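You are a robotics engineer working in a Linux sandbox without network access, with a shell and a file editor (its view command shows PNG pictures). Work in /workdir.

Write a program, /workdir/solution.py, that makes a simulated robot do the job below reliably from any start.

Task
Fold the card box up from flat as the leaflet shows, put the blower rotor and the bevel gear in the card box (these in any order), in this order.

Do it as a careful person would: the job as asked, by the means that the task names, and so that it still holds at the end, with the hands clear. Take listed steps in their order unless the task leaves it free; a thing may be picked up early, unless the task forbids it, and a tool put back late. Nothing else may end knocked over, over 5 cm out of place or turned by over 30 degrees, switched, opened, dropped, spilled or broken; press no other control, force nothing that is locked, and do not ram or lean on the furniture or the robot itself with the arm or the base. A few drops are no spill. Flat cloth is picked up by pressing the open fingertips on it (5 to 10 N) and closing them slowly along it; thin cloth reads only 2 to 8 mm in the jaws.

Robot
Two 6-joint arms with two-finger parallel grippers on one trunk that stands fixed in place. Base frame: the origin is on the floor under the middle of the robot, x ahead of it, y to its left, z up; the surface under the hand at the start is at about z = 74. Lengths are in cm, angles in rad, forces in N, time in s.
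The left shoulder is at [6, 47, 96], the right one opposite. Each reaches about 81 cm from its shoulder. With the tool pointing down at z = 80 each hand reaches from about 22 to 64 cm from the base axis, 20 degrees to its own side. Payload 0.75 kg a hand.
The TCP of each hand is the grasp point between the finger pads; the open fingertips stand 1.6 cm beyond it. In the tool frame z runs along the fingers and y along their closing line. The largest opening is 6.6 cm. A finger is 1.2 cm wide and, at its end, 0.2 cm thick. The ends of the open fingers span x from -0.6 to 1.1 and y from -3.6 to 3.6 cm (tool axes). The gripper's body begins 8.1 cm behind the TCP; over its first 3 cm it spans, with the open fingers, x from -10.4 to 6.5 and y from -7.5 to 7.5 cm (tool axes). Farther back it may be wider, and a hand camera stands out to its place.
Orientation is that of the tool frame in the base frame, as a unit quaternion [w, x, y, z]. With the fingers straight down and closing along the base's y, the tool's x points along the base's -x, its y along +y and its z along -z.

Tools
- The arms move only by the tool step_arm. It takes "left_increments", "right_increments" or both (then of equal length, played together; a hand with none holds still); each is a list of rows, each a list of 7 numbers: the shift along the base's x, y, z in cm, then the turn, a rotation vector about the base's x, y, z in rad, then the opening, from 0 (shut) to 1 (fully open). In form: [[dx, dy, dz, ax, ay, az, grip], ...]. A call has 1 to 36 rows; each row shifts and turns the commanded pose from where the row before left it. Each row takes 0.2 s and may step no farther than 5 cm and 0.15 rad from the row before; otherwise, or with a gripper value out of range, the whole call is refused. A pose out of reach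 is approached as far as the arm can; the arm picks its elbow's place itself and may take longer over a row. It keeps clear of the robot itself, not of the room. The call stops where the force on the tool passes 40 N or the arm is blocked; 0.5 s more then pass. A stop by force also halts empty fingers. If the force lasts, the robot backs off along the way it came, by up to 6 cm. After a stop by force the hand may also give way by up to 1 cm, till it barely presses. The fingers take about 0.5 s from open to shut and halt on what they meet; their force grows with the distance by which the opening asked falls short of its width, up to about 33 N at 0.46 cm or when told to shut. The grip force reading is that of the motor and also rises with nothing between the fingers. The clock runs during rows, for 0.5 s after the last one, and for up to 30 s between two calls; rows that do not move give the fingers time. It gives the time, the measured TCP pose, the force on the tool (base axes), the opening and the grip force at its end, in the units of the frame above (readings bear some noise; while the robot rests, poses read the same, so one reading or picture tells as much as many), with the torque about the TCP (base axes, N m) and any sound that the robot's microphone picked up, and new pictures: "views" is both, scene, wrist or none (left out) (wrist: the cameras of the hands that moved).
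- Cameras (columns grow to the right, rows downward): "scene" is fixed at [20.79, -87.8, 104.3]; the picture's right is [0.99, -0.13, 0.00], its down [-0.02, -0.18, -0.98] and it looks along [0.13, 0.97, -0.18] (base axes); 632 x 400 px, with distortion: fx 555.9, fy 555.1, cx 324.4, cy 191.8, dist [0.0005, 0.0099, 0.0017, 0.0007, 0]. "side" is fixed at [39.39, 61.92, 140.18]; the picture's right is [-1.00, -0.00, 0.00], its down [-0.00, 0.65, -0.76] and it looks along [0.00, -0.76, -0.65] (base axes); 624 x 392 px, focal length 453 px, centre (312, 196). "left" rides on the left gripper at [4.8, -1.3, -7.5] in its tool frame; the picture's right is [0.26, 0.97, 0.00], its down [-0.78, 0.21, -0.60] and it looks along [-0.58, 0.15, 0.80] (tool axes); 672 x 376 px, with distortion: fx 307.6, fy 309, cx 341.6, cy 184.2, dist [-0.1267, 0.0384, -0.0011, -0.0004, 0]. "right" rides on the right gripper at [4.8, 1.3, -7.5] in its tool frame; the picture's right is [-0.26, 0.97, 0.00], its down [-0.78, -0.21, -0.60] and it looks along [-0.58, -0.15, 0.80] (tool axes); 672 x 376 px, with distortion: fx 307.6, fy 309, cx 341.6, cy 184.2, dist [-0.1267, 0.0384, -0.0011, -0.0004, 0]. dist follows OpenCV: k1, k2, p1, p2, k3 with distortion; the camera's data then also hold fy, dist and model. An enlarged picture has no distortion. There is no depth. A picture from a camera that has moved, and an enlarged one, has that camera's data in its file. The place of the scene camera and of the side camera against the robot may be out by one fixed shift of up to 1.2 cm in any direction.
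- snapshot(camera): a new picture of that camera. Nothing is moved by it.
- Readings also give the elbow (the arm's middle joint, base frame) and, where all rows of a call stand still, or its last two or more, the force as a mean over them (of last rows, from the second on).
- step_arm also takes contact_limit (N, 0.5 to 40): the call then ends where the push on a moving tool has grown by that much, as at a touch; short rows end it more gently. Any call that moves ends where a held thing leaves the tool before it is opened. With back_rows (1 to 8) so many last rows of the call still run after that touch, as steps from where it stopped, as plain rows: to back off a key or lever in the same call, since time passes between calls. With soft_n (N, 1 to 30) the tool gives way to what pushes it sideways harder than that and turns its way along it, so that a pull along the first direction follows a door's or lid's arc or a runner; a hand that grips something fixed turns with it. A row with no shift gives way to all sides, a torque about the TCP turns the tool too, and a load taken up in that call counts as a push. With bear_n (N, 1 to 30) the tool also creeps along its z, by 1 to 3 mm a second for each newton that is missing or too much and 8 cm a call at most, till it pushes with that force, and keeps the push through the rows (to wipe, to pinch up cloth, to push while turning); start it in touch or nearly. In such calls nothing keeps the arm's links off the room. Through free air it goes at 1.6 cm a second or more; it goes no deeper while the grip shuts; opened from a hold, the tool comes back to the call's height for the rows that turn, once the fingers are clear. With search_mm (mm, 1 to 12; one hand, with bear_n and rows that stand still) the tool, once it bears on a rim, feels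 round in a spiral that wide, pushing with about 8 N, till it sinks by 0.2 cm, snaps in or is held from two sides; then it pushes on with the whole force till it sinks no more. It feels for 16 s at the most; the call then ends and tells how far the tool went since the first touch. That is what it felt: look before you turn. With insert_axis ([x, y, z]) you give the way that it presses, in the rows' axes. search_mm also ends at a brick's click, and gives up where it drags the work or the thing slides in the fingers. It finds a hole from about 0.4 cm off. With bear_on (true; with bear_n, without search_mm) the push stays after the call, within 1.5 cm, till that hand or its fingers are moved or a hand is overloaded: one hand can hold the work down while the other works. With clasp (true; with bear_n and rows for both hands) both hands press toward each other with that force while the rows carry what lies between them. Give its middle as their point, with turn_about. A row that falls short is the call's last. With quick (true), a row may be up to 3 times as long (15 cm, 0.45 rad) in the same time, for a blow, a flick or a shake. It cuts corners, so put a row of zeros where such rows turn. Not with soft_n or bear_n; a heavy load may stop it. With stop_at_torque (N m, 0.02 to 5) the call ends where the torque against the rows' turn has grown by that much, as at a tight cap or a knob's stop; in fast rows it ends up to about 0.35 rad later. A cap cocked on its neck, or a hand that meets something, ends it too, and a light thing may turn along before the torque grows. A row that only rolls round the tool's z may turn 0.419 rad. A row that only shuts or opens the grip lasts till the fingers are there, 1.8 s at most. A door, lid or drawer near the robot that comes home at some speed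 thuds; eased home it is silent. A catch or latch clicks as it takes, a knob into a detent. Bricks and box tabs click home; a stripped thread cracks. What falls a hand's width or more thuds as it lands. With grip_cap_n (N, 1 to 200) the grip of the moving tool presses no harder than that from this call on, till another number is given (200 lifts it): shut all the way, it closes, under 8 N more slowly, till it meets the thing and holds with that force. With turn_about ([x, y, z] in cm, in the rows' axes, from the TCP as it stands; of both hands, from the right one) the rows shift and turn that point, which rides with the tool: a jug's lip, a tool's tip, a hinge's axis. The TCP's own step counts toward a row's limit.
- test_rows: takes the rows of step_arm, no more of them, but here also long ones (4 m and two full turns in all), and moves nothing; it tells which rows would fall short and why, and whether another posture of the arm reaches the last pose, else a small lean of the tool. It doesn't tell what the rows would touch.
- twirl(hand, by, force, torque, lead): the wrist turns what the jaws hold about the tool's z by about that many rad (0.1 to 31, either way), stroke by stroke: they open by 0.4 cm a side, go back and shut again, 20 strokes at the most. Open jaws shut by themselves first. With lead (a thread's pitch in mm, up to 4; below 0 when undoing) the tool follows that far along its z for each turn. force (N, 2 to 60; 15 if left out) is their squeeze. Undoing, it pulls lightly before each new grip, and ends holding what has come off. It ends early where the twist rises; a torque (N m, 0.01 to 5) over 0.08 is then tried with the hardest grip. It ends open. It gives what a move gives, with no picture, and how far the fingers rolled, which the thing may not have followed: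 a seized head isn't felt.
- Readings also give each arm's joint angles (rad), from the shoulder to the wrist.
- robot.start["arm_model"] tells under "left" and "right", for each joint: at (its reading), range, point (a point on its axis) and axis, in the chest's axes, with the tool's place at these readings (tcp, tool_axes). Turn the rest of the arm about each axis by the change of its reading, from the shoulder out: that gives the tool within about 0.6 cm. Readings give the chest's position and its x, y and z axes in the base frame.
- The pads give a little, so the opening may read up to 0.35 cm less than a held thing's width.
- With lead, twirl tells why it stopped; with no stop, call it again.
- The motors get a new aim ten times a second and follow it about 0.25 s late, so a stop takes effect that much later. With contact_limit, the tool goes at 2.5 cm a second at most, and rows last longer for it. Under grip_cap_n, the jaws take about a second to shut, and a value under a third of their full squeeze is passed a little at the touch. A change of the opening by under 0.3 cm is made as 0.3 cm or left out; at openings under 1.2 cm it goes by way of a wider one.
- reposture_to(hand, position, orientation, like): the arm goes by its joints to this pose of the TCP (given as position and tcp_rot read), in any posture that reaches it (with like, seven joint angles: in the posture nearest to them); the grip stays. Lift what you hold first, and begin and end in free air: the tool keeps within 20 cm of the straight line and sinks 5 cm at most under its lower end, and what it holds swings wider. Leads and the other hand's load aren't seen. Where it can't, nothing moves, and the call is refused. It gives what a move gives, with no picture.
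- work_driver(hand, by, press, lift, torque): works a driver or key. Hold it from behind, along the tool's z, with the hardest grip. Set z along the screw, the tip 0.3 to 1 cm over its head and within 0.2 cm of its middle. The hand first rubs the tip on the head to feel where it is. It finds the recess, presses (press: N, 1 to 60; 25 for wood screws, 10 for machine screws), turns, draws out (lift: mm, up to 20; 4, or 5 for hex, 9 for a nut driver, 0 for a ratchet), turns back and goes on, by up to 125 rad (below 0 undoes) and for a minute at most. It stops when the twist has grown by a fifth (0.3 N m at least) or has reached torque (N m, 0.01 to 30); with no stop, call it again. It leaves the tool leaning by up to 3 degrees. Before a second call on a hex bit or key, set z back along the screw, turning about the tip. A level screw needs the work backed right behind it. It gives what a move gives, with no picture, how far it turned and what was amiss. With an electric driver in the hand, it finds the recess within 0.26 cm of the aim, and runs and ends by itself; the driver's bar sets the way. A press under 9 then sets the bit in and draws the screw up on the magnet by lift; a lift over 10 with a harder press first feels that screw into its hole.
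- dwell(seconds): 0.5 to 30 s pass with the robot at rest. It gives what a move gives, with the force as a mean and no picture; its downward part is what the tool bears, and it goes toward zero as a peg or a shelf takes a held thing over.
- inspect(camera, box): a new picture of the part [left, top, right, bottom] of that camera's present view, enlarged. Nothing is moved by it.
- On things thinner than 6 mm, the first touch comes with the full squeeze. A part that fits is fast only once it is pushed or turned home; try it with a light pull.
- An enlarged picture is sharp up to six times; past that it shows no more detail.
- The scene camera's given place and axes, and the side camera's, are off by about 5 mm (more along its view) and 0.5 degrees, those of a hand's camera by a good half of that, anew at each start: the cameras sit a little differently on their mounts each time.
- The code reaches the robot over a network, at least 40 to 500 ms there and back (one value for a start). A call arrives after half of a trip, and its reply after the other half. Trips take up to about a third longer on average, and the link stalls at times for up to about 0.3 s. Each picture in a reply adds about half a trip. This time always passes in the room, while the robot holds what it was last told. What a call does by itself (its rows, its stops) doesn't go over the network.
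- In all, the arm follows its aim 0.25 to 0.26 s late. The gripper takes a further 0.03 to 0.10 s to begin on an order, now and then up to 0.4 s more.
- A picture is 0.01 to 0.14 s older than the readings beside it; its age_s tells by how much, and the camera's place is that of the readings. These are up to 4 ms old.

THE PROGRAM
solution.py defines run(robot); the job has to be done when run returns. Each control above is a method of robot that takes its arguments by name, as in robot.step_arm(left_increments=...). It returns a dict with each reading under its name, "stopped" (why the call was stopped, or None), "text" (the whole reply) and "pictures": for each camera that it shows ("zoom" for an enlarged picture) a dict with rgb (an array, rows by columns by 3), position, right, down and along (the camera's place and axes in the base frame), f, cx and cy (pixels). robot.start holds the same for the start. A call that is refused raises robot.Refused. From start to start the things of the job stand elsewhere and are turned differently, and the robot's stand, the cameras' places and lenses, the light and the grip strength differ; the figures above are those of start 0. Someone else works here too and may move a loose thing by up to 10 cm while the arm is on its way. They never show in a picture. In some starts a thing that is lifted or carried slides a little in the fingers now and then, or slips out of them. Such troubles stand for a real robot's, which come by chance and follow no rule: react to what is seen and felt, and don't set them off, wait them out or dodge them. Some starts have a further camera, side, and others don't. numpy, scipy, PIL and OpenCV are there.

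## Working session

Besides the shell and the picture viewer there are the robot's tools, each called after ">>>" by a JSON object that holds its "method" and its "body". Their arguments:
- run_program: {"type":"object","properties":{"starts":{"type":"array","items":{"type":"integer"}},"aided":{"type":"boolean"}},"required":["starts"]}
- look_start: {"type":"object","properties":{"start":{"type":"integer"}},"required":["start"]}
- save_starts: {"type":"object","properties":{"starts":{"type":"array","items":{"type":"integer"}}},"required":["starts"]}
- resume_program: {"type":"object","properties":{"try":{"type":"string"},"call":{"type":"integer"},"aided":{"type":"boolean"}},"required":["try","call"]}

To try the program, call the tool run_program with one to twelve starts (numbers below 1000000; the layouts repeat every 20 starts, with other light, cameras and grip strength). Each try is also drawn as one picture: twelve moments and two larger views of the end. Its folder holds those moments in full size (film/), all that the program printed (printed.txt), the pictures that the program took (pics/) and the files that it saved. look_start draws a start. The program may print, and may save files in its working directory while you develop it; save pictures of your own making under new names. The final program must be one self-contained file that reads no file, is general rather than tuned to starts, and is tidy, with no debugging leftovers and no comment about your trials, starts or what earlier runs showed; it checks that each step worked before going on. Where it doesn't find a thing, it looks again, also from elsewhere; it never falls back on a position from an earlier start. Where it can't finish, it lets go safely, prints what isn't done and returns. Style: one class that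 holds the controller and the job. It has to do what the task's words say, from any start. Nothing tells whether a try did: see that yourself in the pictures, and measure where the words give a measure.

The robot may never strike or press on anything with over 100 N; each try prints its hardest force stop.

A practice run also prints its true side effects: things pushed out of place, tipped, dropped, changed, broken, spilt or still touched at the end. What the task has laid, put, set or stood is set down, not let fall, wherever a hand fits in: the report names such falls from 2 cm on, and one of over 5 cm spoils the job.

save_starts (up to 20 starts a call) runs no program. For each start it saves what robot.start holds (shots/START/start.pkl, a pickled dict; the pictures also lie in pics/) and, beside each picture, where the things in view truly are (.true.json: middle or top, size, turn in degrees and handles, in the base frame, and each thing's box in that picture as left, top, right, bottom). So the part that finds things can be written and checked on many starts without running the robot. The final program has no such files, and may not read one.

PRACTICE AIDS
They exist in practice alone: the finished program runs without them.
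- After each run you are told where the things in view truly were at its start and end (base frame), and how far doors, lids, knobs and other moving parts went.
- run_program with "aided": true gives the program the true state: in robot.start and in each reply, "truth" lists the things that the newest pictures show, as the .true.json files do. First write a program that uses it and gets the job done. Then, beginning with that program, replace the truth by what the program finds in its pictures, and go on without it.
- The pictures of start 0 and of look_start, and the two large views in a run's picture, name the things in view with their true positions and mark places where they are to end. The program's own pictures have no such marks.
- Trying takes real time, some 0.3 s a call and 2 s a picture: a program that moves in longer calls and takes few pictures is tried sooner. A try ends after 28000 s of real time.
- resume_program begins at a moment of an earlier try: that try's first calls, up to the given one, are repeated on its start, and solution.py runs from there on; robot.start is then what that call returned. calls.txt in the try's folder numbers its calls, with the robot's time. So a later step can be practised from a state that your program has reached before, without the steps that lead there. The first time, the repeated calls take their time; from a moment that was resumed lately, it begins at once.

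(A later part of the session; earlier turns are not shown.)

```bash
cd /workdir; cat dbg.py; cat mk.sh sum.sh last.sh; cat ed.py; cat t12.py
```

```text
import pickle, traceback
np.set_printoptions(precision=2,suppress=True,linewidth=200,legacy='1.25')
_log=open('log.txt','w')
def log(*a):
    _log.write(' '.join(('%.2f'%b if isinstance(b,float) else str(b)) for b in a)+'\n'); _log.flush()
NAMES=['card box','front wall','back wall','right front ear','left front ear','right back ear','left back ear','right outer wall','right wall top','right inner wall','left outer wall','left wall top','left inner wall']
SHORT='b F B rf lf rb lb Ro Rt Ri Lo Lt Li'.split()
def angs(a): return ' '.join(f'{n}{v:.0f}' for n,v in zip(SHORT,a) if abs(v)>=.5)
def overlay(view,box,angles):
    im=np.clip(255*(np.maximum(view.rgb[:,:,::-1],0)/255.)**.7,0,255).astype(np.uint8).copy()
    pl=place_panels(box,angles); P=np.einsum("nij,nj->ni",pl[0][RIM_PANEL],RIM_POINT)+pl[1][RIM_PANEL]
    for p in project(view,P[::2]):
        if abs(p).max()<2000: cv2.circle(im,tuple(np.int32(p*8)),5,(0,0,255),-1,cv2.LINE_AA,3)
    panel,points,normal,err=match_edges(view,pl,3)
    for p,e in zip(project(view,points),err): cv2.circle(im,tuple(np.int32(p*8)),9,(0,200,0) if abs(e)<1.5 else (0,255,255),-1,cv2.LINE_AA,3)
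    return im
def pack(v): return dict(K=v.K,eye=v.eye,axes=v.axes,pivot=v.pivot,rgb=np.clip(v.rgb,0,255).round().astype(np.uint8),valid=v.valid)
class Stop(Exception): pass
class Job(BoxJob):
    until=None; maxfail=4; maxrep=3; tmax=1100
    def __init__(s,robot):
        s.T={}; s.n=0; s.k=0; s.heard(robot.start); BoxJob.__init__(s,robot)
    def heard(s,r):
        for t in r.get('truth') or []: s.T[t['name'].replace('card box ','')]=t
        odd=[l for l in r['text'].split('\n') if l and not l.startswith(('taken','time_s','left_','right_','chest','left joints','right joints')) and 'it has an f' not in l and l!=getattr(s,'_st',0)]
        for l in odd:
            if l.startswith('stops so far'): s._st=l
        if odd and r is not getattr(getattr(s,'robot',None),'start',r): log('  #',odd)
    def tbox(s): b=s.T['card box']; return np.array([*b['centre'][:2],b['yaw']+90])
    def tang(s): return np.array([0]+[s.T[n]['now'] if n in s.T else np.nan for n in NAMES[1:]])
    def ang(s): return angs(s.tang())+f" box{s.tbox()} t{s.T['card box']['tilt']}" if 'card box' in s.T else ''
    def show(s,h,tag=''):
        p,R=s.pose(h); z=s.frame().T@R[:,2]
        log('',tag,f"t{s.reading['time_s']:.0f}",h[0],s.local(p).round(1),'F',(s.frame().T@s.force(h)).round(),'op %.1f/%.0f'%(s.opening(h),s.reading[h+'_grasp_force']),'|',s.ang())
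    def tl(s,h):
        b=s.tbox() if 'card box' in s.T else s.box
        return (turn(EZ,b[2]).T@(s.pose(h)[0]-[b[0],b[1],TABLE])).round(1)
    def miss(s,h):
        o=other(h); f=lambda v,n=1:'['+' '.join('%.*f'%(n,x) for x in v)+']'
        log('   m'+f(s.frame().T@(s.pose(h)[0]-s.target(h)[0])),f(s.frame().T@s.force(h),0),f(s.tl(h)),'H'+f(s.frame().T@(s.pose(o)[0]-s.target(o)[0])),f(s.frame().T@s.force(o),0),f(s.tl(o)),s.ang())
    def hand_view(s,h):
        s._v=BoxJob.hand_view(s,h); return s._v
    def save_view(s):
        s.n+=1; pickle.dump(dict(views=[pack(s._v)],T=s.T),open(f'look{s.n:03d}.pkl','wb')); cv2.imwrite(f'fit{s.n:03d}.jpg',overlay(s._v,s.box,s.angles))
    def matched(s,view,box_sd,angle_sd,guesses,fits):
        s.n+=1; T='card box' in s.T; h=view.hand; fit=min(fits,key=lambda f:f.cost)
        pickle.dump(dict(views=[pack(view)],hand=h,angles=s.angles,guesses=guesses,box_sd=box_sd,angle_sd=angle_sd,doubt=s.doubt[h],truth=(s.tbox(),s.tang()) if T else None),open(f'look{s.n:03d}.pkl','wb'))
        w=np.degrees(rotvec(fit.view.twist)).round(1)
        log(f' look{s.n}',h[0],' '.join('%.0f+%.0f/%d'%(1000*f.wrong,1000*(f.cost-f.wrong)+f.edges/2,f.edges) for f in sorted(fits,key=lambda f:f.cost)[:3]),'box',(fit.box-(s.tbox() if T else 0)).round(1),'dz %.2f'%fit.view.offset[2],'w',w,angs(fit.angles))
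        cv2.imwrite(f'fit{s.n:03d}.jpg',overlay(fit.view,fit.box,fit.angles))
    def trail(s,rows):
        s._tr=(getattr(s,'_tr',[])+['    ~'+' '.join(f"{k[0]} n{len(v)} d{np.sum(v,0)[:3].round(1)} max{np.abs(np.array(v)[:,:3]).max():.1f} F{s.force(k[:-11]).round()} push{s.push[k[:-11]].round()} at{s.local(s.pose(k[:-11])[0]).round(1)}" for k,v in rows.items())])[-5:]
    def failed(s,e):
        if 'stopped' in str(e): log('\n'.join(s._tr))
        log('FAILED',repr(e),[f.name+':%d'%f.lineno for f in traceback.extract_tb(e.__traceback__)][1:],s.ang()); s.zoom('side',s.world([0,0,3]),28)
        s.nf=getattr(s,'nf',0)+1
        if s.nf>=s.maxfail: raise Stop()
    def zoom(s,cam,p,r=12):
        if cam not in s.robot.start['pictures']: cam='scene'
        c=s.robot.start['pictures'][cam]
        d=np.array(p)-c['position']; z=d@c['along']; u=c['cx']+c['f']*(d@c['right'])/z; v=c['cy']+c['f']*(d@c['down'])/z
        H,W=c['rgb'].shape[:2]; h=min(c['f']*r/z,H/2-1); w=h*W/H; u=np.clip(u,w,W-w); v=np.clip(v,h,H-h)
        q=s.robot.inspect(camera=cam,box=[int(u-w),int(v-h),int(u+w),int(v+h)]); s.heard(q); s.n+=1
        cv2.imwrite(f'fit{s.n:03d}.jpg',np.clip(255*(q['pictures']['zoom']['rgb'][:,:,::-1]/255.)**.7,0,255).astype(np.uint8)); log(' pic',s.n)
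    def mark(s,step):
        s.k+=1; name=step[0].__name__+' '+' '.join(map(str,step[1:]))
        d={k:v for k,v in s.__dict__.items() if k not in('robot','_v','until','maxfail','maxrep','tmax','nf','rep')}; d['reading']={k:v for k,v in s.reading.items() if k!='pictures'}; d['k']=s.k-1
        pickle.dump((d,s.robot.calls,{k:v for k,v in s.robot.start.items() if k!='pictures'},{c:{k:(v if k!='rgb' else np.zeros(v.shape[:2]+(0,))) for k,v in p.items()} for c,p in s.robot.start['pictures'].items()}),open(f'state_{s.k}.pkl','wb'))
        log(f'STEP {s.k}',name,'call',s.robot.calls,'t%.0f'%s.reading['time_s'],'|',s.ang())
        s.rep=getattr(s,'rep',[])+[name]
        if s.until and name.startswith(s.until) or s.reading['time_s']>s.tmax or (s.rep.count(name)>s.maxrep and name!='survey '): raise Stop()
class Counted:
    def __init__(s,robot): s.r=robot; s.calls=0; s.start=robot.start; s.Refused=robot.Refused
    def __getattr__(s,n):
        def f(**k): s.calls+=1; return getattr(s.r,n)(**k)
        return f
def begin(robot):
    if 'STATE' not in globals(): return Job(robot)
    import base64,zlib
    d,robot.calls,start,pics=pickle.loads(zlib.decompress(base64.b64decode(STATE))); robot.start=dict(start,pictures=pics)
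    x=Job.__new__(Job); x.__dict__.update(d); x.robot=robot; return x
def run_(x):
    t=x.work(); x.finish(t); log('END',t,x.ang(),[x.T.get(n,{}).get('centre') for n in PARTS])
def run(robot):
    try:
        x=begin(Counted(robot)); x.__dict__.update(globals().get('OPT',{})); run_(x)
    except Stop: log('stop')
    except Exception: log(traceback.format_exc()[-900:])
#!/bin/bash
# [R=run:start:step] [OPT="dict(...)"] mk.sh [extra files]
cd /workdir; cat p1.py p2.py p3.py dbg.py $@ > solution.py
[ -n "$OPT" ] && echo "OPT=$OPT" >> solution.py
if [ -n "$R" ]; then python3 - >> solution.py <<P
import base64,zlib,glob,sys,pickle
n,st,name="$R".split(':'); f=f'runs/{int(n):03d}_start{st}/state_{name}.pkl'; b=open(f,'rb').read()
print("\nSTATE=%r"%base64.b64encode(zlib.compress(b))); print(f.split('/')[1],'call',pickle.loads(b)[1],file=sys.stderr)
P
fi
python3 -m py_compile solution.py; python3 -m pyflakes solution.py 2>/dev/null; date
#!/bin/bash
# sum.sh run [pattern]: short account of each start of a run
cd /workdir; date
for d in runs/$(printf %03d $1)_start*; do echo "== $d"; grep -E "${2:-^STEP|FAILED|^END|Error|^stop|  #|Traceback}" $d/log.txt | cut -c1-${W:-170}; done
#!/bin/bash
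# last.sh [cols] [scale] [picture numbers...]
cd /workdir; date; d=${D:-$(ls -d runs/* | tail -1)}; echo $d; cat $d/log.txt | cut -c1-220 | tail -${N:-90}
python3 - $d $@ <<'P'
import sys,glob,cv2,numpy as np
from draw import sheet
d=sys.argv[1]; n=int(sys.argv[2]) if len(sys.argv)>2 else 2; sc=float(sys.argv[3]) if len(sys.argv)>3 else 1
fs=sorted(glob.glob(d+'/fit*.jpg'))
if len(sys.argv)>4: fs=[f for f in fs if int(f[-7:-4]) in map(int,sys.argv[4:])]
ims=[cv2.putText(cv2.imread(f),f[-7:-4],(3,20),0,.7,(255,255,0),2) for f in fs[-12:]]
sheet(ims or [np.zeros((9,9,3),np.uint8)],n,scale=sc)
P
class Ed:
    def __init__(s,f): s.f=f; s.s=open(f).read()
    def __enter__(s): return s
    def __exit__(s,e,*a):
        if not e: open(s.f,'w').write(s.s)
    def rep(s,a,b,n=1):
        assert s.s.count(a)==n,(s.s.count(a),a); s.s=s.s.replace(a,b)
    def span(s,a,b,new):
        i=s.s.index(a); j=s.s.index(b,i); s.s=s.s[:i]+new+s.s[j:]
import pickle,json,glob,numpy as np,types,sys
src=''.join(open(f).read() for f in('p1.py','p2.py','p3.py'))
G={'log':lambda *a:None}; exec(src,G); globals().update(G)
np.set_printoptions(precision=1,suppress=True,linewidth=200,legacy='1.25')
def load(n):
    st=pickle.load(open(f'shots/{n}/start.pkl','rb')); T={}
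    for f in glob.glob(f'shots/{n}/pics/*.true.json'):
        j=json.load(open(f)); j=j if isinstance(j,list) else j.get('things',j)
        for t in j: T[t['name']]=t
    x=BoxJob(types.SimpleNamespace(start=st)); b=T['card box']; x.box=np.array([*b['centre'][:2],b['yaw']+90]); x.parts={k:np.array(T[k]['centre']) for k in PARTS if k in T}
    if len(x.parts)<2: x.parts=dict(zip(PARTS,np.array([[30,-30,74],[38,-30,74]])))
    return x,T
if __name__=='__main__':
  for n in range(20):
    x,T=load(n); t=T.get('order tray',{})
    print(n,t.get('centre'),t.get('yaw'),[T.get(k,{}).get('centre') for k in PARTS],[round(x.station(a)[1],1) for a in (29,31,33,35,37,38.5,40)])
  x,T=load(1)
  for side in (1,-1):
    for bx in ((29,31,33,35) if side>0 else (36,37,38.5)):
      for hd in (-10,0,10):
        out=[]
        for lean in (20,28,36,40):
            best=0
            for cy in np.arange(10,30,.5):
                x.box=np.array([bx,cy,hd]); end=-1; index=ear(side,end)
                arc=lambda a:x.on_panel(index,[8.2*side,(10.5+4.6)*end,0],{index:a,wall(side):85})
                ax=x.tool((102-lean)*end,-12*side,lean*end,(lean-12)*end)
                if all(x.reaches('right',x.world(p),ax) for p in (arc(90),arc(136))): best=cy
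                elif best: break
            out.append(best)
        print(side,bx,hd,out)
```

```bash
cd /workdir; sed -n '/STEP 14/,/STEP 22/p' runs/076_start13/log.txt | cut -c1-230
```

```text
STEP 14 square_walls -1 call 220 t369 | F75 B88 rf94 lf87 rb91 lb88 box[32.9 22.8 -3. ] t0
 carried t370 l [6.7 2.3 3.2] F [2. 1. 5.] op 0.2/21 | F75 B88 rf94 lf87 rb91 lb88 box[32.9 22.8 -3. ] t0
 look37 r 12+263/90 box [-0.4  0.6  0.4] dz -0.29 w [ 0.4  0.2 -0.1] F73 B84 rf85 lf85 rb90 lb82
 axes right (-90, 0, -24)
   m[0.4 0.1 0.1] [-3 -3 2] [-3.4 -6.3 4.3] H[-0.2 0.5 -0.0] [2 0 4] [6.5 2.9 3.2] F92 B89 rf94 lf87 rb91 lb88 box[32.9 22.8 -2. ] t0
STEP 15 crease_flap -1 call 227 t380 | F84 B89 rf94 lf87 rb91 lb88 box[32.9 22.8 -2. ] t0
 carried t380 l [7.  2.3 3.2] F [1. 1. 4.] op 0.2/21 | F84 B89 rf94 lf87 rb91 lb88 box[32.9 22.8 -2. ] t0
 look38 r 11+263/99 box [-0.5  0.2  1. ] dz -0.81 w [-0.9  0.6 -0.2] F86 B86 rf85 lf85 rb90 lb82 Ro-1
 lifted t389 l [7.2 2.6 6. ] F [ 1.  0. -4.] op 0.2/21 | F83 B76 rf94 lf87 rb91 lb88 box[33.2 22.6 -1. ] t12
   m[0.0 0.0 0.0] [-4 -6 3] [2.5 -19.5 3.3] H[-0.0 0.0 0.0] [-0 1 -5] [6.5 3.0 6.0] F83 B79 rf94 lf87 rb91 lb88 Ro-2 Rt-1 box[33.1 22.6 -1. ] t10
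   m[-0.1 -0.1 -0.2] [-2 -2 -1] [2.6 -17.7 6.6] H[-0.3 0.3 -0.0] [-3 4 18] [6.7 3.1 3.2] F83 B86 rf94 lf87 rb91 lb88 Ro0 box[32.6 22.4 -1. ] t0
   m[-0.5 0.7 0.6] [-4 -6 1] [2.3 -13.8 11.1] H[-0.3 0.3 -0.0] [-6 6 15] [6.7 3.1 3.2] F83 B86 rf94 lf87 rb91 lb88 Ro0 box[32.6 22.4 -1. ] t0
   m[-0.5 0.5 -0.0] [4 5 -2] [2.6 -9.8 12.5] H[-0.5 0.0 -0.4] [-4 4 3] [6.7 2.9 2.8] F83 B87 rf93 lf87 rb91 lb88 box[32.4 10.7 -2. ] t0
   m[-0.6 0.2 -0.2] [-3 -7 1] [2.5 -3.4 10.3] H[-0.5 -0.0 -0.4] [-2 2 4] [6.7 2.8 2.8] F83 B87 rf93 lf87 rb91 lb88 box[32.4 10.7 -2. ] t0
   m[-0.2 -0.0 -0.4] [4 5 -3] [3.0 -14.0 10.2] H[-0.5 -0.0 -0.4] [-2 -0 5] [6.7 2.9 2.8] F83 B87 rf93 lf87 rb91 lb88 box[32.4 10.6 -2. ] t0
 look39 r 22+276/85 31+272/85 136+274/46 box [-0.9  0.3  2. ] dz -0.69 w [-0.8  1.3 -0.2] F86 B86 rf85 lf85 rb91 lb82 Ri-1
STEP 16 crease_flap -1 call 243 t412 | F83 B87 rf93 lf87 rb91 lb88 box[32.4 10.6 -2. ] t0
 carried t416 l [7.4 2.6 3. ] F [ 1. -1. -0.] op 0.2/22 | F83 B87 rf93 lf87 rb91 lb88 Lo1 box[33.3 22.7 -1. ] t1
 look40 r 18+256/93 box [-1.2  0.1  1.5] dz -0.67 w [-1.   2.5 -0.2] F86 B86 rf85 lf85 rb90 lb82 Ro2 Rt-1 Ri-1
 lifted t425 l [8.4 2.2 6.3] F [-0. -1. -4.] op 0.2/22 | F83 B74 rf93 lf87 rb91 lb88 Lo1 box[33.9 22.3 -1. ] t14
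   m[0.0 0.0 0.0] [-4 -10 2] [1.5 -20.7 2.7] H[0.5 0.7 0.1] [2 3 -4] [6.4 2.8 6.4] F83 B74 rf93 lf87 rb91 lb88 Lo1 box[34.4 23.1 -1. ] t15
   m[-0.3 0.5 -0.2] [-0 -3 -2] [1.6 -17.9 6.6] H[-0.3 0.7 -0.4] [-1 3 10] [6.6 2.8 2.9] F83 B88 rf93 lf87 rb91 lb88 Ro23 Rt10 Ri9 Lo1 box[33.3 23.   0. ] t0
   m[-0.5 1.1 0.9] [-4 -7 0] [1.7 -14.0 11.4] H[-0.3 0.6 -0.4] [0 4 9] [6.7 2.9 2.9] F83 B87 rf93 lf87 rb91 lb88 Ro54 Rt8 Ri7 Lo1 box[33.2 22.9 -1. ] t0
   m[-0.9 1.0 0.2] [5 5 -3] [1.4 -9.7 12.7] H[-0.4 0.2 -0.5] [-3 5 3] [6.6 2.8 2.8] F83 B87 rf93 lf87 rb91 lb88 Ro78 Rt7 Ri6 box[33.1 11.1 -2. ] t0
   m[-0.6 0.6 0.3] [-4 -8 2] [1.5 -3.4 10.7] H[-0.4 0.1 -0.5] [-3 4 3] [6.6 2.8 2.8] F83 B87 rf93 lf87 rb91 lb88 Ro90 Rt49 Ri13 box[33.1 11.1 -2. ] t0
   m[-0.6 0.5 -0.0] [5 6 -2] [2.0 -13.9 10.5] H[-0.4 0.1 -0.5] [-1 1 6] [6.7 2.8 2.8] F83 B87 rf93 lf87 rb91 lb88 Ro50 Rt27 Ri2 box[33.1 11.1 -2. ] t0
 look41 r 20+343/84 51+311/61 143+327/50 box [-1.2  0.2  3. ] dz -0.53 w [-0.7  1.5 -0.2] F86 B86 rf90 lf85 rb87 lb82 Ro51 Rt24 Ri2
STEP 17 roll_flap -1 call 260 t447 | F83 B87 rf93 lf87 rb91 lb88 Ro50 Rt27 Ri2 box[33.1 11.1 -2. ] t0
 carried t448 l [8.  2.2 2.8] F [-2.  2.  4.] op 0.2/21 | F83 B87 rf93 lf87 rb91 lb88 Ro50 Rt27 Ri2 box[33.1 11.1 -2. ] t0
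 look42 r 21+341/74 box [-1.2  0.2  3.2] dz -0.46 w [-0.4  1.3 -0.2] F86 B86 rf90 lf85 rb87 lb82 Ro51 Rt23 Ri2
 axes right (0, 0, -3)
   m[-0.2 0.2 -0.3] [-5 -10 2] [-0.8 -10.6 7.6] H[-0.4 0.1 -0.5] [-0 0 6] [6.7 2.9 2.8] F83 B87 rf93 lf87 rb91 lb88 Ro90 Rt58 Ri9 box[33.1 11.  -2. ] t0
   m[-0.0 -0.3 -0.1] [0 0 6] [-0.7 -9.5 4.6] H[-0.4 0.1 -0.5] [-1 1 5] [6.7 2.9 2.8] F84 B87 rf94 lf87 rb91 lb88 Ro90 Rt84 Ri34 box[33.1 11.  -2. ] t0
   m[0.1 -0.5 0.0] [1 6 3] [-0.8 -10.0 2.6] H[-0.5 -0.0 -0.5] [-2 1 2] [6.7 2.8 2.8] F85 B87 rf90 lf87 rb90 lb88 Ro89 Rt95 Ri67 box[33.  10.7  0. ] t0
 shut t464 r [  0.3 -10.4   1.3] F [1. 1. 7.] op 1.8/21 | F85 B87 rf90 lf87 rb90 lb88 Ro89 Rt80 Ri90 box[33.1 10.8  0. ] t0
 down t466 r [  0.3 -10.4   1.3] F [-1. -2. 19.] op 1.8/10 | F85 B87 rf90 lf87 rb90 lb88 Ro89 Rt79 Ri91 box[33.1 10.8  0. ] t0
 shut t471 r [  3.  -10.3   2. ] F [ -6. -10.   3.] op 1.4/21 | F84 B88 rf90 lf87 rb90 lb88 Ro90 Rt73 Ri100 box[33.6 11.1  0. ] t0
 down t473 r [  3.  -10.3   2. ] F [-0.  3. 16.] op 1.3/10 | F84 B88 rf90 lf87 rb90 lb88 Ro89 Rt73 Ri101 box[33.6 11.1  0. ] t0
 shut t480 r [ -3.2 -10.4   1.6] F [4. 6. 0.] op 0.8/21 | F84 B87 rf90 lf87 rb90 lb88 Ro90 Rt71 Ri110 Lo0 box[33.2 11.  -1. ] t0
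 down t481 r [ -3.3 -10.5   1.5] F [ 1.  2. 15.] op 0.9/12 | F84 B87 rf90 lf87 rb90 lb88 Ro90 Rt78 Ri102 Lo0 box[33.1 10.9 -1. ] t0
  # ["right hand out of reach, approached as far as the arm can: row 1 (row 1: the arm can't take that pose from this posture; short by 0.0 cm and 0.052 rad)"]
 look43 r 49+499/40 438+501/18 1087+479/35 box [-1.1  0.1  1.3] dz -0.23 w [-0.4  1.4 -0.2] F86 B86 rf90 lf85 rb87 lb82 Ro91 Rt85 Ri95
STEP 18 roll_flap -1 call 283 t489 | F84 B87 rf90 lf87 rb90 lb88 Ro90 Rt79 Ri100 Lo0 box[33.1 10.9 -1. ] t0
 carried t490 l [7.9 2.6 2.8] F [-0.  0.  4.] op 0.2/21 | F84 B87 rf90 lf87 rb90 lb88 Ro90 Rt79 Ri100 Lo0 box[33.1 10.9 -1. ] t0
 look44 r 49+516/39 box [-1.1  0.   1.2] dz -0.12 w [-0.3  1.4 -0.2] F86 B86 rf90 lf85 rb87 lb82 Ro92 Rt85 Ri95
 axes right (0, 0, -3)
 shut t499 r [  0.1 -10.3   1.3] F [-2. -2.  3.] op 0.8/20 | F84 B87 rf90 lf87 rb90 lb88 Ro90 Rt80 Ri101 Lo0 box[33.1 10.9 -1. ] t0
  # ['heard: click, click']
 down t501 r [  0.1 -10.3   1.2] F [-1. -2. 16.] op 0.9/11 | F84 B87 rf90 lf87 rb90 lb88 Ro90 Rt80 Ri100 Lo0 box[33.1 10.9 -1. ] t0
  # ["right hand out of reach, approached as far as the arm can: row 1 (row 1: the arm can't take that pose from this posture; short by 0.0 cm and 0.052 rad)"]
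 top t512 r [ 0.  -9.7  6.7] F [ 5. 12. 14.] op 0.0/16 | F84 B87 rf90 lf87 rb90 lb88 Ro90 Rt80 Ri99 Lo0 box[33.1 10.9 -1. ] t0
 look45 r 48+505/41 431+505/19 1038+483/36 box [-1.1 -0.   1.1] dz -0.06 w [-0.2  1.3 -0.2] F86 B86 rf90 lf85 rb87 lb82 Ro91 Rt85 Ri95
STEP 19 crease_flap 1 call 300 t514 | F84 B87 rf90 lf87 rb90 lb88 Ro90 Rt80 Ri99 Lo0 box[33.1 10.9 -1. ] t0
 axes right (-90, 1, -18)
 look46 r 82+282/24 box [-1.1  0.1  0.8] dz -0.02 w [-0.3  1.4 -0.2] F86 B86 rf90 lf85 rb90 lb82 Ro90 Rt85 Ri95
 pinched t524 r [ 7.2 -3.   4.1] F [ -5. -10.   8.] op 0.2/21 | F84 B88 rf90 lf87 rb90 lb88 Ro90 Rt80 Ri99 box[32.4 11.7 -1. ] t0
 carried t525 r [ 7.1 -3.   4.1] F [ 5.  7. 13.] op 0.2/21 | F84 B88 rf90 lf87 rb90 lb88 Ro90 Rt80 Ri99 box[32.4 11.7 -1. ] t0
 look47 l 17+235/76 box [-0.5 -0.2 -1.8] dz -0.67 w [-1.5  1.3  1.7] F86 B86 rf90 lf83 rb90 lb82 Ro90 Rt85 Ri95
 lifted t534 r [ 7.  -3.6  5.6] F [ 0.  0. -3.] op 0.2/21 | F84 B89 rf90 lf87 rb90 lb88 Ro90 Rt80 Ri99 box[32.1 11.1 -1. ] t1
   m[0.0 0.0 0.0] [-4 1 2] [3.6 20.1 3.0] H[-0.0 -0.0 0.1] [1 1 -4] [6.6 -3.5 5.7] F84 B89 rf90 lf87 rb90 lb88 Ro90 Rt80 Ri99 box[32.1 11.1 -1. ] t1
   m[0.1 -0.0 0.3] [1 1 -3] [3.5 18.3 7.0] H[-0.2 -0.5 -0.0] [-2 -2 10] [6.6 -3.7 4.1] F84 B89 rf90 lf87 rb90 lb88 Ro90 Rt80 Ri99 Lo1 box[32.3 11.2  0. ] t0
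   m[-0.2 -0.5 0.3] [0 0 -4] [3.0 14.6 10.8] H[-0.1 -0.3 -0.0] [-2 -5 9] [6.6 -3.7 4.1] F84 B89 rf90 lf87 rb90 lb88 Ro90 Rt80 Ri99 Lo1 box[32.4 11.3  0. ] t0
   m[-0.3 -0.6 0.2] [-3 2 0] [3.3 9.6 12.7] H[-0.7 0.3 -0.0] [5 10 2] [6.7 -3.7 4.1] F84 B89 rf90 lf87 rb90 lb88 Ro90 Rt80 Ri99 Lo0 box[31.8 10.6  0. ] t0
   m[-0.4 -0.1 0.0] [-4 3 1] [2.9 3.6 10.4] H[-0.7 0.2 -0.0] [5 11 2] [6.7 -3.7 4.1] F84 B89 rf90 lf87 rb90 lb88 Ro90 Rt80 Ri99 Lo0 box[31.8 10.5  0. ] t0
   m[-0.2 0.1 -0.0] [1 -0 3] [3.6 14.5 10.5] H[-0.7 -0.0 -0.0] [1 4 2] [6.7 -3.6 4.1] F84 B89 rf90 lf87 rb90 lb88 Ro90 Rt80 Ri99 Lo0 box[31.8 10.2  0. ] t0
 look48 l 17+236/93 16+236/84 113+229/44 box [-0.6 -0.  -1.9] dz -0.83 w [-0.8  1.6  1.7] F86 B86 rf90 lf83 rb90 lb82 Ro90 Rt85 Ri95 Lo1
STEP 20 crease_flap 1 call 321 t556 | F84 B89 rf90 lf87 rb90 lb88 Ro90 Rt80 Ri99 Lo0 box[31.9 10.1  0. ] t0
 carried t557 r [ 7.4 -3.4  4.1] F [1. 4. 1.] op 0.2/21 | F84 B89 rf90 lf87 rb90 lb88 Ro90 Rt80 Ri99 Lo0 box[31.9 10.1  0. ] t0
 look49 l 19+243/91 box [-0.7  0.2 -1.7] dz -0.88 w [-0.2  2.1  1.7] F86 B86 rf90 lf83 rb90 lb82 Ro90 Rt85 Ri95 Lo1 Lt1
 lifted t566 r [ 8.2 -3.5  7.2] F [ 1.  1. -4.] op 0.2/21 | F84 B89 rf90 lf87 rb90 lb88 Ro90 Rt80 Ri99 Lo0 box[32.8 10.3 -1. ] t1
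   m[0.0 0.0 0.0] [-2 2 1] [1.9 20.1 3.1] H[0.2 -0.2 0.0] [0 0 -3] [6.6 -3.7 7.2] F84 B89 rf90 lf87 rb90 lb88 Ro90 Rt80 Ri99 Lo2 box[33.  10.1 -1. ] t1
   m[-0.2 -0.4 0.2] [-0 1 -6] [2.0 18.0 7.0] H[-0.2 -0.4 0.0] [0 -0 9] [6.7 -3.7 4.2] F84 B89 rf90 lf87 rb90 lb88 Ro90 Rt80 Ri99 Lo24 Lt8 Li8 box[32.3 10.  -1. ] t1
   m[-0.3 -0.6 0.3] [-0 1 -6] [1.9 14.6 10.8] H[-0.3 -0.3 -0.1] [-1 -6 10] [6.7 -3.6 4.1] F84 B89 rf90 lf87 rb90 lb88 Ro90 Rt80 Ri99 Lo51 Lt8 Li7 box[32.2 10.  -1. ] t0
   m[-0.3 -0.6 0.2] [-4 4 1] [1.8 10.3 12.7] H[-0.3 -0.1 -0.1] [6 7 3] [6.7 -3.5 4.1] F84 B89 rf90 lf87 rb90 lb88 Ro90 Rt80 Ri99 Lo74 Lt8 Li7 box[32.2 10.  -1. ] t0
   m[-0.3 -0.5 0.5] [-3 3 3] [1.8 3.7 10.9] H[-0.3 -0.1 -0.1] [4 5 1] [6.6 -3.7 4.1] F84 B89 rf90 lf90 rb90 lb90 Ro90 Rt80 Ri99 Lo90 Lt39 Li14 box[32.2 10.   0. ] t0
   m[-0.1 -0.2 -0.0] [0 0 2] [2.1 14.7 10.5] H[-0.4 -0.4 -0.1] [-2 -3 1] [6.7 -3.5 4.1] F84 B89 rf90 lf88 rb90 lb88 Ro90 Rt80 Ri99 Lo50 Lt21 Li1 box[32.1  9.7 -1. ] t0
 look50 l 13+272/81 91+234/56 95+223/39 box [-0.8  0.2 -1.5] dz -0.83 w [-0.   2.4  1.8] F86 B86 rf90 lf84 rb90 lb85 Ro90 Rt85 Ri95 Lo48 Lt23 Li2
STEP 21 roll_flap 1 call 337 t587 | F84 B89 rf90 lf87 rb90 lb88 Ro90 Rt80 Ri99 Lo50 Lt21 Li1 box[32.1  9.7 -1. ] t0
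 carried t588 r [ 7.6 -3.5  4.1] F [-1. -2.  2.] op 0.2/21 | F84 B89 rf90 lf87 rb90 lb88 Ro90 Rt80 Ri99 Lo50 Lt21 Li1 box[32.1  9.7 -1. ] t0
 look51 l 12+275/82 box [-0.8  0.3 -1.4] dz -0.84 w [0.2 2.5 1.8] F86 B86 rf90 lf85 rb90 lb86 Ro90 Rt85 Ri95 Lo49 Lt23 Li1
 axes left (0, 0, 3)
   m[0.1 -0.1 -0.1] [-3 5 2] [-0.4 11.2 7.8] H[-0.4 -0.4 -0.1] [-1 -0 2] [6.7 -3.6 4.0] F84 B89 rf90 lf90 rb90 lb90 Ro90 Rt80 Ri99 Lo90 Lt43 Li10 box[32.1  9.7 -1. ] t0
   m[0.1 0.4 0.2] [2 -2 5] [-0.4 10.1 4.8] H[-0.4 -0.4 -0.1] [-0 0 2] [6.7 -3.6 4.0] F84 B89 rf90 lf89 rb90 lb89 Ro90 Rt80 Ri99 Lo87 Lt89 Li17 box[32.1  9.7 -1. ] t0
   m[0.0 0.5 0.2] [1 -3 5] [-0.4 10.4 2.7] H[-0.9 -0.1 -0.1] [-0 2 1] [6.6 -3.6 4.1] F85 B89 rf90 lf90 rb90 lb90 Ro90 Rt80 Ri99 Lo89 Lt92 Li68 box[31.8 10.2 -2. ] t0
 shut t604 l [ 0.3 10.2  1.6] F [-1. -0.  8.] op 1.7/21 | F85 B89 rf90 lf90 rb90 lb90 Ro90 Rt80 Ri99 Lo89 Lt82 Li86 box[31.8 10.1 -2. ] t0
 down t606 l [ 0.3 10.2  1.5] F [-3.  2. 22.] op 1.7/11 | F85 B89 rf90 lf90 rb90 lb90 Ro90 Rt80 Ri99 Lo89 Lt82 Li86 box[31.8 10.1 -2. ] t0
 shut t610 l [3.4 9.9 1.6] F [-3.  3.  3.] op 1.4/21 | F85 B89 rf90 lf90 rb90 lb90 Ro90 Rt80 Ri99 Lo89 Lt75 Li96 box[32.4  9.6 -1. ] t0
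 down t612 l [3.5 9.9 1.4] F [-3.  1. 18.] op 1.4/11 | F85 B89 rf90 lf90 rb90 lb90 Ro90 Rt80 Ri99 Lo89 Lt74 Li98 box[32.4  9.6 -2. ] t0
 shut t618 l [-2.9 10.4  1.6] F [ 2. -2. -1.] op 1.0/21 | F85 B89 rf90 lf90 rb90 lb90 Ro90 Rt80 Ri99 Lo90 Lt70 Li107 box[31.4 10.2  0. ] t0
  # ['heard: click, click']
 down t619 l [-3.1 10.5  1.1] F [ 4. -3. 13.] op 1.0/10 | F85 B89 rf90 lf90 rb90 lb90 Ro90 Rt80 Ri99 Lo90 Lt80 Li100 box[31.3 10.1  0. ] t0
 top t631 l [-0.5 10.3  5.6] F [-3.  3. 28.] op 0.0/16 | F85 B89 rf90 lf90 rb90 lb90 Ro90 Rt80 Ri99 Lo90 Lt86 Li93 box[31.4 10.   0. ] t0
 look52 l 19+228/40 299+242/26 721+282/43 box [-0.5  0.1 -1.3] dz -0.83 w [0.4 2.  1.7] F86 B86 rf90 lf85 rb90 lb86 Ro90 Rt85 Ri95 Lo90 Lt85 Li95
STEP 22 pick_part blower rotor call 366 t634 | F85 B89 rf90 lf90 rb90 lb90 Ro90 Rt80 Ri99 Lo90 Lt86 Li93 box[31.4 10.   0. ] t0
```

```bash
cd /workdir; sed -n '/STEP 15/,/STEP 17/p' runs/076_start3/log.txt | cut -c1-230; echo; grep -A22 "crease_flap" runs/076_start0/log.txt | cut -c1-230
```

```text
STEP 15 crease_flap -1 call 215 t430 | F84 B88 rf91 lf91 rb92 lb91 box[32.6 17.6 -4. ] t0
 carried t431 l [7.8 2.6 3.4] F [ 1. -1.  2.] op 0.2/21 | F84 B88 rf91 lf91 rb92 lb91 box[32.6 17.6 -4. ] t0
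 look36 r 33+270/78 box [-1.2  0.2  5.8] dz -0.36 w [-0.9 -1.8  0.8] F86 B86 rf82 lf89 rb91 lb80 Ro2 Ri-1
 lifted t442 l [8.9 2.  6.2] F [ 0.  0. -4.] op 0.2/21 | F84 B84 rf91 lf91 rb91 lb91 Ro-6 Rt-2 Ri-2 box[32.9 17.3 -4. ] t4
   m[0.0 0.0 0.0] [-4 -7 3] [3.4 -19.2 3.1] H[0.1 0.0 0.1] [1 1 -4] [7.1 3.2 6.3] F84 B87 rf91 lf91 rb91 lb91 Ro-8 Rt-3 Ri-2 box[33.  17.3 -3. ] t1
   m[-0.4 0.3 0.1] [1 -1 -4] [3.2 -17.3 6.8] H[-0.4 0.4 -0.1] [2 2 12] [7.2 3.3 3.4] F84 B87 rf91 lf91 rb91 lb91 Ro1 box[32.6 17.4 -4. ] t0
   m[-0.8 0.6 0.3] [-4 -6 1] [2.4 -13.9 10.8] H[-0.3 0.4 -0.1] [-2 5 11] [7.3 3.3 3.4] F84 B87 rf91 lf91 rb91 lb91 Ro1 box[32.6 17.4 -4. ] t0
   m[-0.9 0.7 -0.0] [4 5 -1] [1.5 -9.6 12.5] H[-0.1 0.3 -0.2] [-3 5 5] [7.1 3.2 3.2] F84 B88 rf90 lf91 rb91 lb91 box[33.   9.6 -4. ] t0
   m[-0.8 0.4 -0.1] [-4 -6 1] [1.1 -3.3 10.3] H[-0.1 0.2 -0.3] [-1 4 6] [7.2 3.1 3.2] F84 B88 rf90 lf91 rb91 lb91 box[32.9  9.6 -4. ] t0
   m[-0.2 0.0 -0.4] [4 5 -2] [2.7 -13.9 10.1] H[-0.2 0.2 -0.2] [-2 1 3] [7.1 3.2 3.3] F84 B88 rf90 lf91 rb91 lb91 box[32.9  9.5 -4. ] t0
 look37 r 39+250/74 40+250/72 88+250/29 box [-1.6  0.4  5.5] dz -0.31 w [-0.7 -1.1  0.8] F86 B86 rf82 lf89 rb91 lb80 Ro1 Ri-1
STEP 16 crease_flap -1 call 231 t467 | F84 B88 rf90 lf91 rb91 lb91 box[32.9  9.5 -4. ] t0
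 carried t472 l [8.5 2.3 3.2] F [ 4. -3.  0.] op 0.2/21 | F84 B88 rf90 lf91 rb91 lb91 Lo1 box[33.5 17.  -5. ] t0
 look38 r 36+276/85 box [-1.6  0.4  5.3] dz -0.36 w [-0.5 -0.5  0.8] F86 B86 rf81 lf89 rb91 lb80 Ro2 Rt-1 Ri-2
 lifted t482 l [9.5 2.  6.3] F [-1.  1. -5.] op 0.2/21 | F84 B82 rf90 lf91 rb91 lb91 Ro-6 Rt-2 Ri-2 Lo1 box[34. 17. -6.] t6
   m[0.0 0.0 0.0] [-4 -7 4] [2.9 -19.5 3.1] H[0.2 0.2 0.1] [1 1 -5] [7.1 3.2 6.4] F84 B86 rf90 lf91 rb91 lb91 Ro-8 Rt-3 Ri-3 box[34.2 17.1 -5. ] t2
   m[-0.2 0.4 0.2] [-0 -1 -4] [2.5 -17.4 6.9] H[-0.1 0.4 -0.3] [1 0 5] [7.2 3.2 3.2] F84 B87 rf90 lf91 rb91 lb91 Ro1 box[33.8 17.1 -5. ] t0
   m[-0.6 0.9 0.5] [-4 -6 0] [1.8 -13.6 11.0] H[-0.2 0.3 -0.3] [0 2 5] [7.2 3.2 3.2] F84 B88 rf90 lf91 rb91 lb91 Ro1 box[33.8 17.  -5. ] t0
   m[-1.0 0.7 -0.0] [1 3 -2] [1.3 -9.6 12.5] H[-0.3 -0.0 -0.3] [-5 4 3] [7.1 3.1 3.2] F84 B87 rf90 lf91 rb91 lb91 box[33.7  9.5 -6. ] t0
   m[-0.8 0.6 -0.2] [-3 -6 0] [0.8 -3.0 10.2] H[-0.4 -0.1 -0.3] [-4 4 2] [7.2 3.0 3.2] F84 B87 rf90 lf91 rb91 lb91 box[33.6  9.4 -5. ] t0
   m[-0.5 0.2 -0.3] [4 4 -2] [2.1 -13.6 10.2] H[-0.4 -0.1 -0.3] [1 -2 3] [7.2 3.1 3.2] F84 B87 rf90 lf91 rb91 lb91 box[33.6  9.3 -5. ] t0
 look39 r 32+266/82 36+266/78 83+271/27 box [-1.8  0.5  4.1] dz -0.31 w [-0.2  0.1  0.8] F86 B86 rf81 lf89 rb92 lb80 Ro1 Rt-1 Ri-1
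STEP 17 crease_flap -1 call 248 t508 | F84 B88 rf90 lf91 rb91 lb91 box[33.6  9.4 -5. ] t0

STEP 16 crease_flap -1 call 233 t393 | F82 B88 rf92 lf85 rb89 lb89 Lo0 box[32.6 17.5 -1. ] t0
 carried t394 l [7.2 3.1 3.3] F [ 2. -1.  4.] op 0.2/33 | F82 B88 rf92 lf85 rb89 lb89 Lo0 box[32.6 17.5 -1. ] t0
 look42 r 38+221/65 box [-1.4 -0.   3.5] dz -0.44 w [-0.9 -4.  -1. ] F86 B86 rf86 lf83 rb91 lb80 Rt1
 lifted t403 l [8.5 2.5 6. ] F [-2.  0. -4.] op 0.2/33 | F82 B76 rf92 lf85 rb89 lb89 box[32.9 17.3  0. ] t11
   m[0.0 0.0 0.0] [-5 -7 2] [2.4 -20.2 2.8] H[0.1 0.2 0.0] [0 2 -4] [6.7 3.1 6.0] F82 B76 rf92 lf85 rb89 lb89 Ro2 Rt1 box[33.  17.5  0. ] t12
   m[-0.1 0.1 0.1] [-1 -2 -4] [2.3 -18.1 6.8] H[-0.2 0.5 -0.0] [-1 3 12] [7.0 3.0 3.3] F82 B87 rf92 lf85 rb89 lb89 Ro21 Rt10 Ri9 box[32.6 17.6  0. ] t0
   m[-0.4 0.6 0.5] [-5 -7 -0] [1.9 -14.5 11.0] H[-0.1 0.4 -0.1] [-1 6 13] [7.1 3.0 3.3] F82 B87 rf92 lf85 rb89 lb89 Ro50 Rt7 Ri6 box[32.6 17.6  0. ] t0
   m[-0.5 0.8 0.3] [5 6 -2] [1.7 -10.0 12.8] H[-0.1 0.2 -0.0] [-5 7 7] [7.0 3.0 3.3] F82 B87 rf92 lf85 rb89 lb89 Ro78 Rt6 Ri5 box[32.7 10.  -1. ] t0
   m[-0.2 0.2 0.4] [-5 -8 3] [1.6 -3.8 10.8] H[-0.1 0.2 -0.0] [-4 7 6] [7.0 3.0 3.3] F82 B87 rf93 lf85 rb91 lb89 Ro90 Rt59 Ri13 box[32.7 10.  -1. ] t0
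   m[-0.3 0.3 0.0] [5 6 -2] [2.1 -14.1 10.6] H[-0.1 0.2 -0.0] [-3 4 8] [7.0 3.1 3.3] F82 B87 rf92 lf85 rb89 lb89 Ro50 Rt33 Ri2 box[32.7  9.9 -1. ] t0
 look43 r 40+322/58 101+281/50 94+301/49 box [-1.6  0.2  2.4] dz -0.24 w [-0.6 -3.4 -0.9] F86 B86 rf88 lf83 rb91 lb80 Ro48 Rt26 Ri5
STEP 17 roll_flap -1 call 249 t425 | F82 B87 rf92 lf85 rb89 lb89 Ro50 Rt33 Ri2 box[32.7  9.9 -1. ] t0
 carried t426 l [8.7 2.6 3.3] F [-2.  3.  8.] op 0.2/33 | F82 B87 rf92 lf85 rb89 lb89 Ro50 Rt33 Ri2 box[32.7  9.9 -1. ] t0
 look44 r 34+299/62 box [-1.7  0.1  2.1] dz -0.15 w [-0.4 -2.9 -0.9] F86 B86 rf88 lf83 rb93 lb80 Ro46 Rt27 Ri7
 axes right (0, 0, -3)
   m[-0.1 -0.1 -0.2] [-5 -10 3] [-1.4 -11.1 7.7] H[-0.0 0.1 -0.0] [-1 3 9] [7.0 3.0 3.3] F82 B87 rf94 lf85 rb90 lb89 Ro90 Rt68 Ri10 box[32.7  9.9 -1. ] t0
   m[0.2 -0.5 0.1] [1 1 5] [-1.2 -10.0 4.7] H[-0.0 0.1 -0.0] [-2 3 8] [6.9 3.0 3.3] F84 B87 rf94 lf85 rb90 lb89 Ro90 Rt86 Ri41 box[32.8  9.9 -1. ] t0
   m[0.2 -0.4 0.2] [2 9 5] [-1.4 -10.3 2.8] H[-0.0 0.0 -0.0] [-1 2 7] [7.0 3.0 3.3] F85 B87 rf90 lf85 rb90 lb89 Ro89 Rt94 Ri69 box[32.8  9.7  0. ] t0
 shut t442 r [  0.6 -10.8   1.7] F [ 1.  0. 11.] op 0.8/32 | F84 B87 rf90 lf85 rb90 lb89 Ro90 Rt69 Ri111 box[33.   9.9  0. ] t0
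  # ['heard: click, click']
 down t444 r [  0.6 -10.8   1.1] F [-2. -1. 12.] op 0.9/10 | F84 B87 rf90 lf85 rb90 lb89 Ro90 Rt80 Ri100 box[33.   9.9  0. ] t0
  # ['stops so far: 2, the hardest at 47 N', 'stopped in row 1 (right hand): the force on the tool passed its limit at 40 N (the readings are from after the stop); the commanded pose is now the measured one']
    ~r n4 d[ 0.7 -1.2 -1.6] max0.6 F[2. 9. 5.] push[ 0. -4. -2.] at[  0.2 -10.5   2.8]
--
STEP 20 crease_flap 1 call 290 t507 | F84 B88 rf90 lf84 rb90 lb89 Ro90 Rt86 Ri93 box[33.   9.7  0. ] t0
 axes right (-90, 1, -18)
 look53 r 82+244/22 box [-0.2 -1.5 -2.5] dz -0.13 w [-4.6 -4.4 -1.1] F82 B84 rf90 lf83 rb90 lb80 Ro90 Rt85 Ri95
 pinched t516 r [ 6.6 -3.5  3.3] F [-6. -8.  2.] op 0.2/33 | F84 B88 rf90 lf84 rb90 lb89 Ro90 Rt86 Ri93 box[32.1  9.8  0. ] t0
 carried t517 r [ 6.6 -3.4  3.2] F [-5. -7.  9.] op 0.2/33 | F84 B88 rf90 lf84 rb90 lb89 Ro90 Rt86 Ri93 box[32.1  9.8  0. ] t0
 look54 l 23+263/93 box [-0.1 -0.5 -1. ] dz -0.20 w [0.7 0.6 1.8] F82 B84 rf90 lf81 rb90 lb80 Ro90 Rt85 Ri95 Lo1 Lt-1 Li-1
 lifted t526 r [ 7.2 -4.8  5.6] F [ 0. -1. -4.] op 0.2/32 | F84 B88 rf90 lf84 rb90 lb89 Ro90 Rt86 Ri93 box[32.1  9.8  0. ] t0
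   m[0.0 0.0 0.0] [-4 3 2] [3.2 19.9 3.0] H[0.3 -0.2 0.0] [2 0 -3] [6.9 -5.4 5.6] F84 B88 rf90 lf84 rb90 lb89 Ro90 Rt86 Ri93 Lo3 Lt1 Li1 box[32.4  9.5  0. ] t0
   m[-0.1 -0.2 0.1] [-1 2 -5] [3.0 18.1 6.9] H[-0.0 -0.5 -0.1] [-3 -6 8] [7.1 -5.3 3.2] F84 B88 rf90 lf84 rb90 lb89 Ro90 Rt86 Ri93 Lo23 Lt9 Li8 box[32.1  9.2  0. ] t0
   m[-0.2 -0.6 0.3] [-0 1 -4] [2.9 14.6 10.8] H[-0.0 -0.5 -0.1] [-7 -10 10] [7.1 -5.3 3.2] F84 B88 rf90 lf84 rb90 lb89 Ro90 Rt86 Ri93 Lo49 Lt8 Li7 box[32.1  9.2  0. ] t0
   m[-0.4 -0.6 0.2] [-5 4 1] [3.2 9.6 12.7] H[-0.3 0.2 -0.1] [6 8 1] [7.1 -5.4 3.2] F84 B88 rf90 lf88 rb90 lb89 Ro90 Rt86 Ri93 Lo78 Lt7 Li6 box[31.7  7.6  1. ] t0
   m[-0.2 -0.2 0.2] [-5 6 3] [3.1 3.5 10.6] H[-0.3 -0.0 -0.1] [5 8 2] [7.0 -5.4 3.2] F84 B88 rf90 lf90 rb90 lb90 Ro90 Rt86 Ri93 Lo90 Lt55 Li13 box[31.8  7.4  1. ] t0
   m[-0.2 -0.2 0.1] [1 -1 2] [3.5 14.3 10.6] H[-0.3 -0.3 -0.1] [2 3 0] [7.0 -5.3 3.2] F84 B88 rf90 lf85 rb90 lb89 Ro90 Rt86 Ri93 Lo50 Lt30 Li2 box[31.8  7.1  1. ] t0
 look55 l 18+266/83 121+217/57 97+240/43 box [-0.3 -0.5 -1.1] dz -0.20 w [0.6 0.5 1.8] F82 B84 rf90 lf81 rb90 lb81 Ro90 Rt85 Ri95 Lo53 Lt22 Li1
STEP 21 roll_flap 1 call 311 t548 | F84 B88 rf90 lf85 rb90 lb89 Ro90 Rt86 Ri93 Lo50 Lt30 Li2 box[31.8  7.   1. ] t0
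 carried t550 r [ 7.4 -4.7  3.2] F [1. 2. 1.] op 0.2/33 | F84 B88 rf90 lf85 rb90 lb89 Ro90 Rt86 Ri93 Lo50 Lt30 Li2 box[31.8  7.   1. ] t0
 look56 l 16+264/77 box [-0.4 -0.5 -1.2] dz -0.17 w [0.6 0.8 1.8] F82 B84 rf90 lf80 rb90 lb81 Ro90 Rt85 Ri95 Lo53 Lt22 Li1
 axes left (0, 0, 3)
   m[-0.1 0.1 -0.0] [-4 6 3] [-0.2 10.6 7.9] H[-0.2 -0.5 -0.1] [1 1 2] [7.1 -5.3 3.2] F84 B88 rf90 lf90 rb90 lb90 Ro90 Rt86 Ri93 Lo90 Lt59 Li9 box[31.8  6.9  1. ] t0
   m[0.0 0.6 0.1] [1 -1 7] [-0.2 9.7 4.8] H[-0.2 -0.5 -0.1] [0 3 2] [7.0 -5.4 3.2] F85 B88 rf90 lf91 rb90 lb90 Ro90 Rt86 Ri93 Lo90 Lt92 Li28 box[31.9  6.9  1. ] t0
   m[-0.1 0.5 0.2] [1 -4 6] [-0.4 10.1 2.8] H[-0.3 -0.4 -0.1] [-0 2 2] [7.1 -5.3 3.2] F86 B88 rf90 lf90 rb90 lb90 Ro90 Rt86 Ri93 Lo89 Lt97 Li64 box[31.8  7.   0. ] t0
 shut t566 l [ 0.2 10.5  1.6] F [0. 0. 8.] op 0.8/33 | F86 B87 rf90 lf90 rb90 lb90 Ro90 Rt86 Ri93 Lo90 Lt70 Li110 box[32.1  6.6  1. ] t0
  # ['heard: click, click']
```

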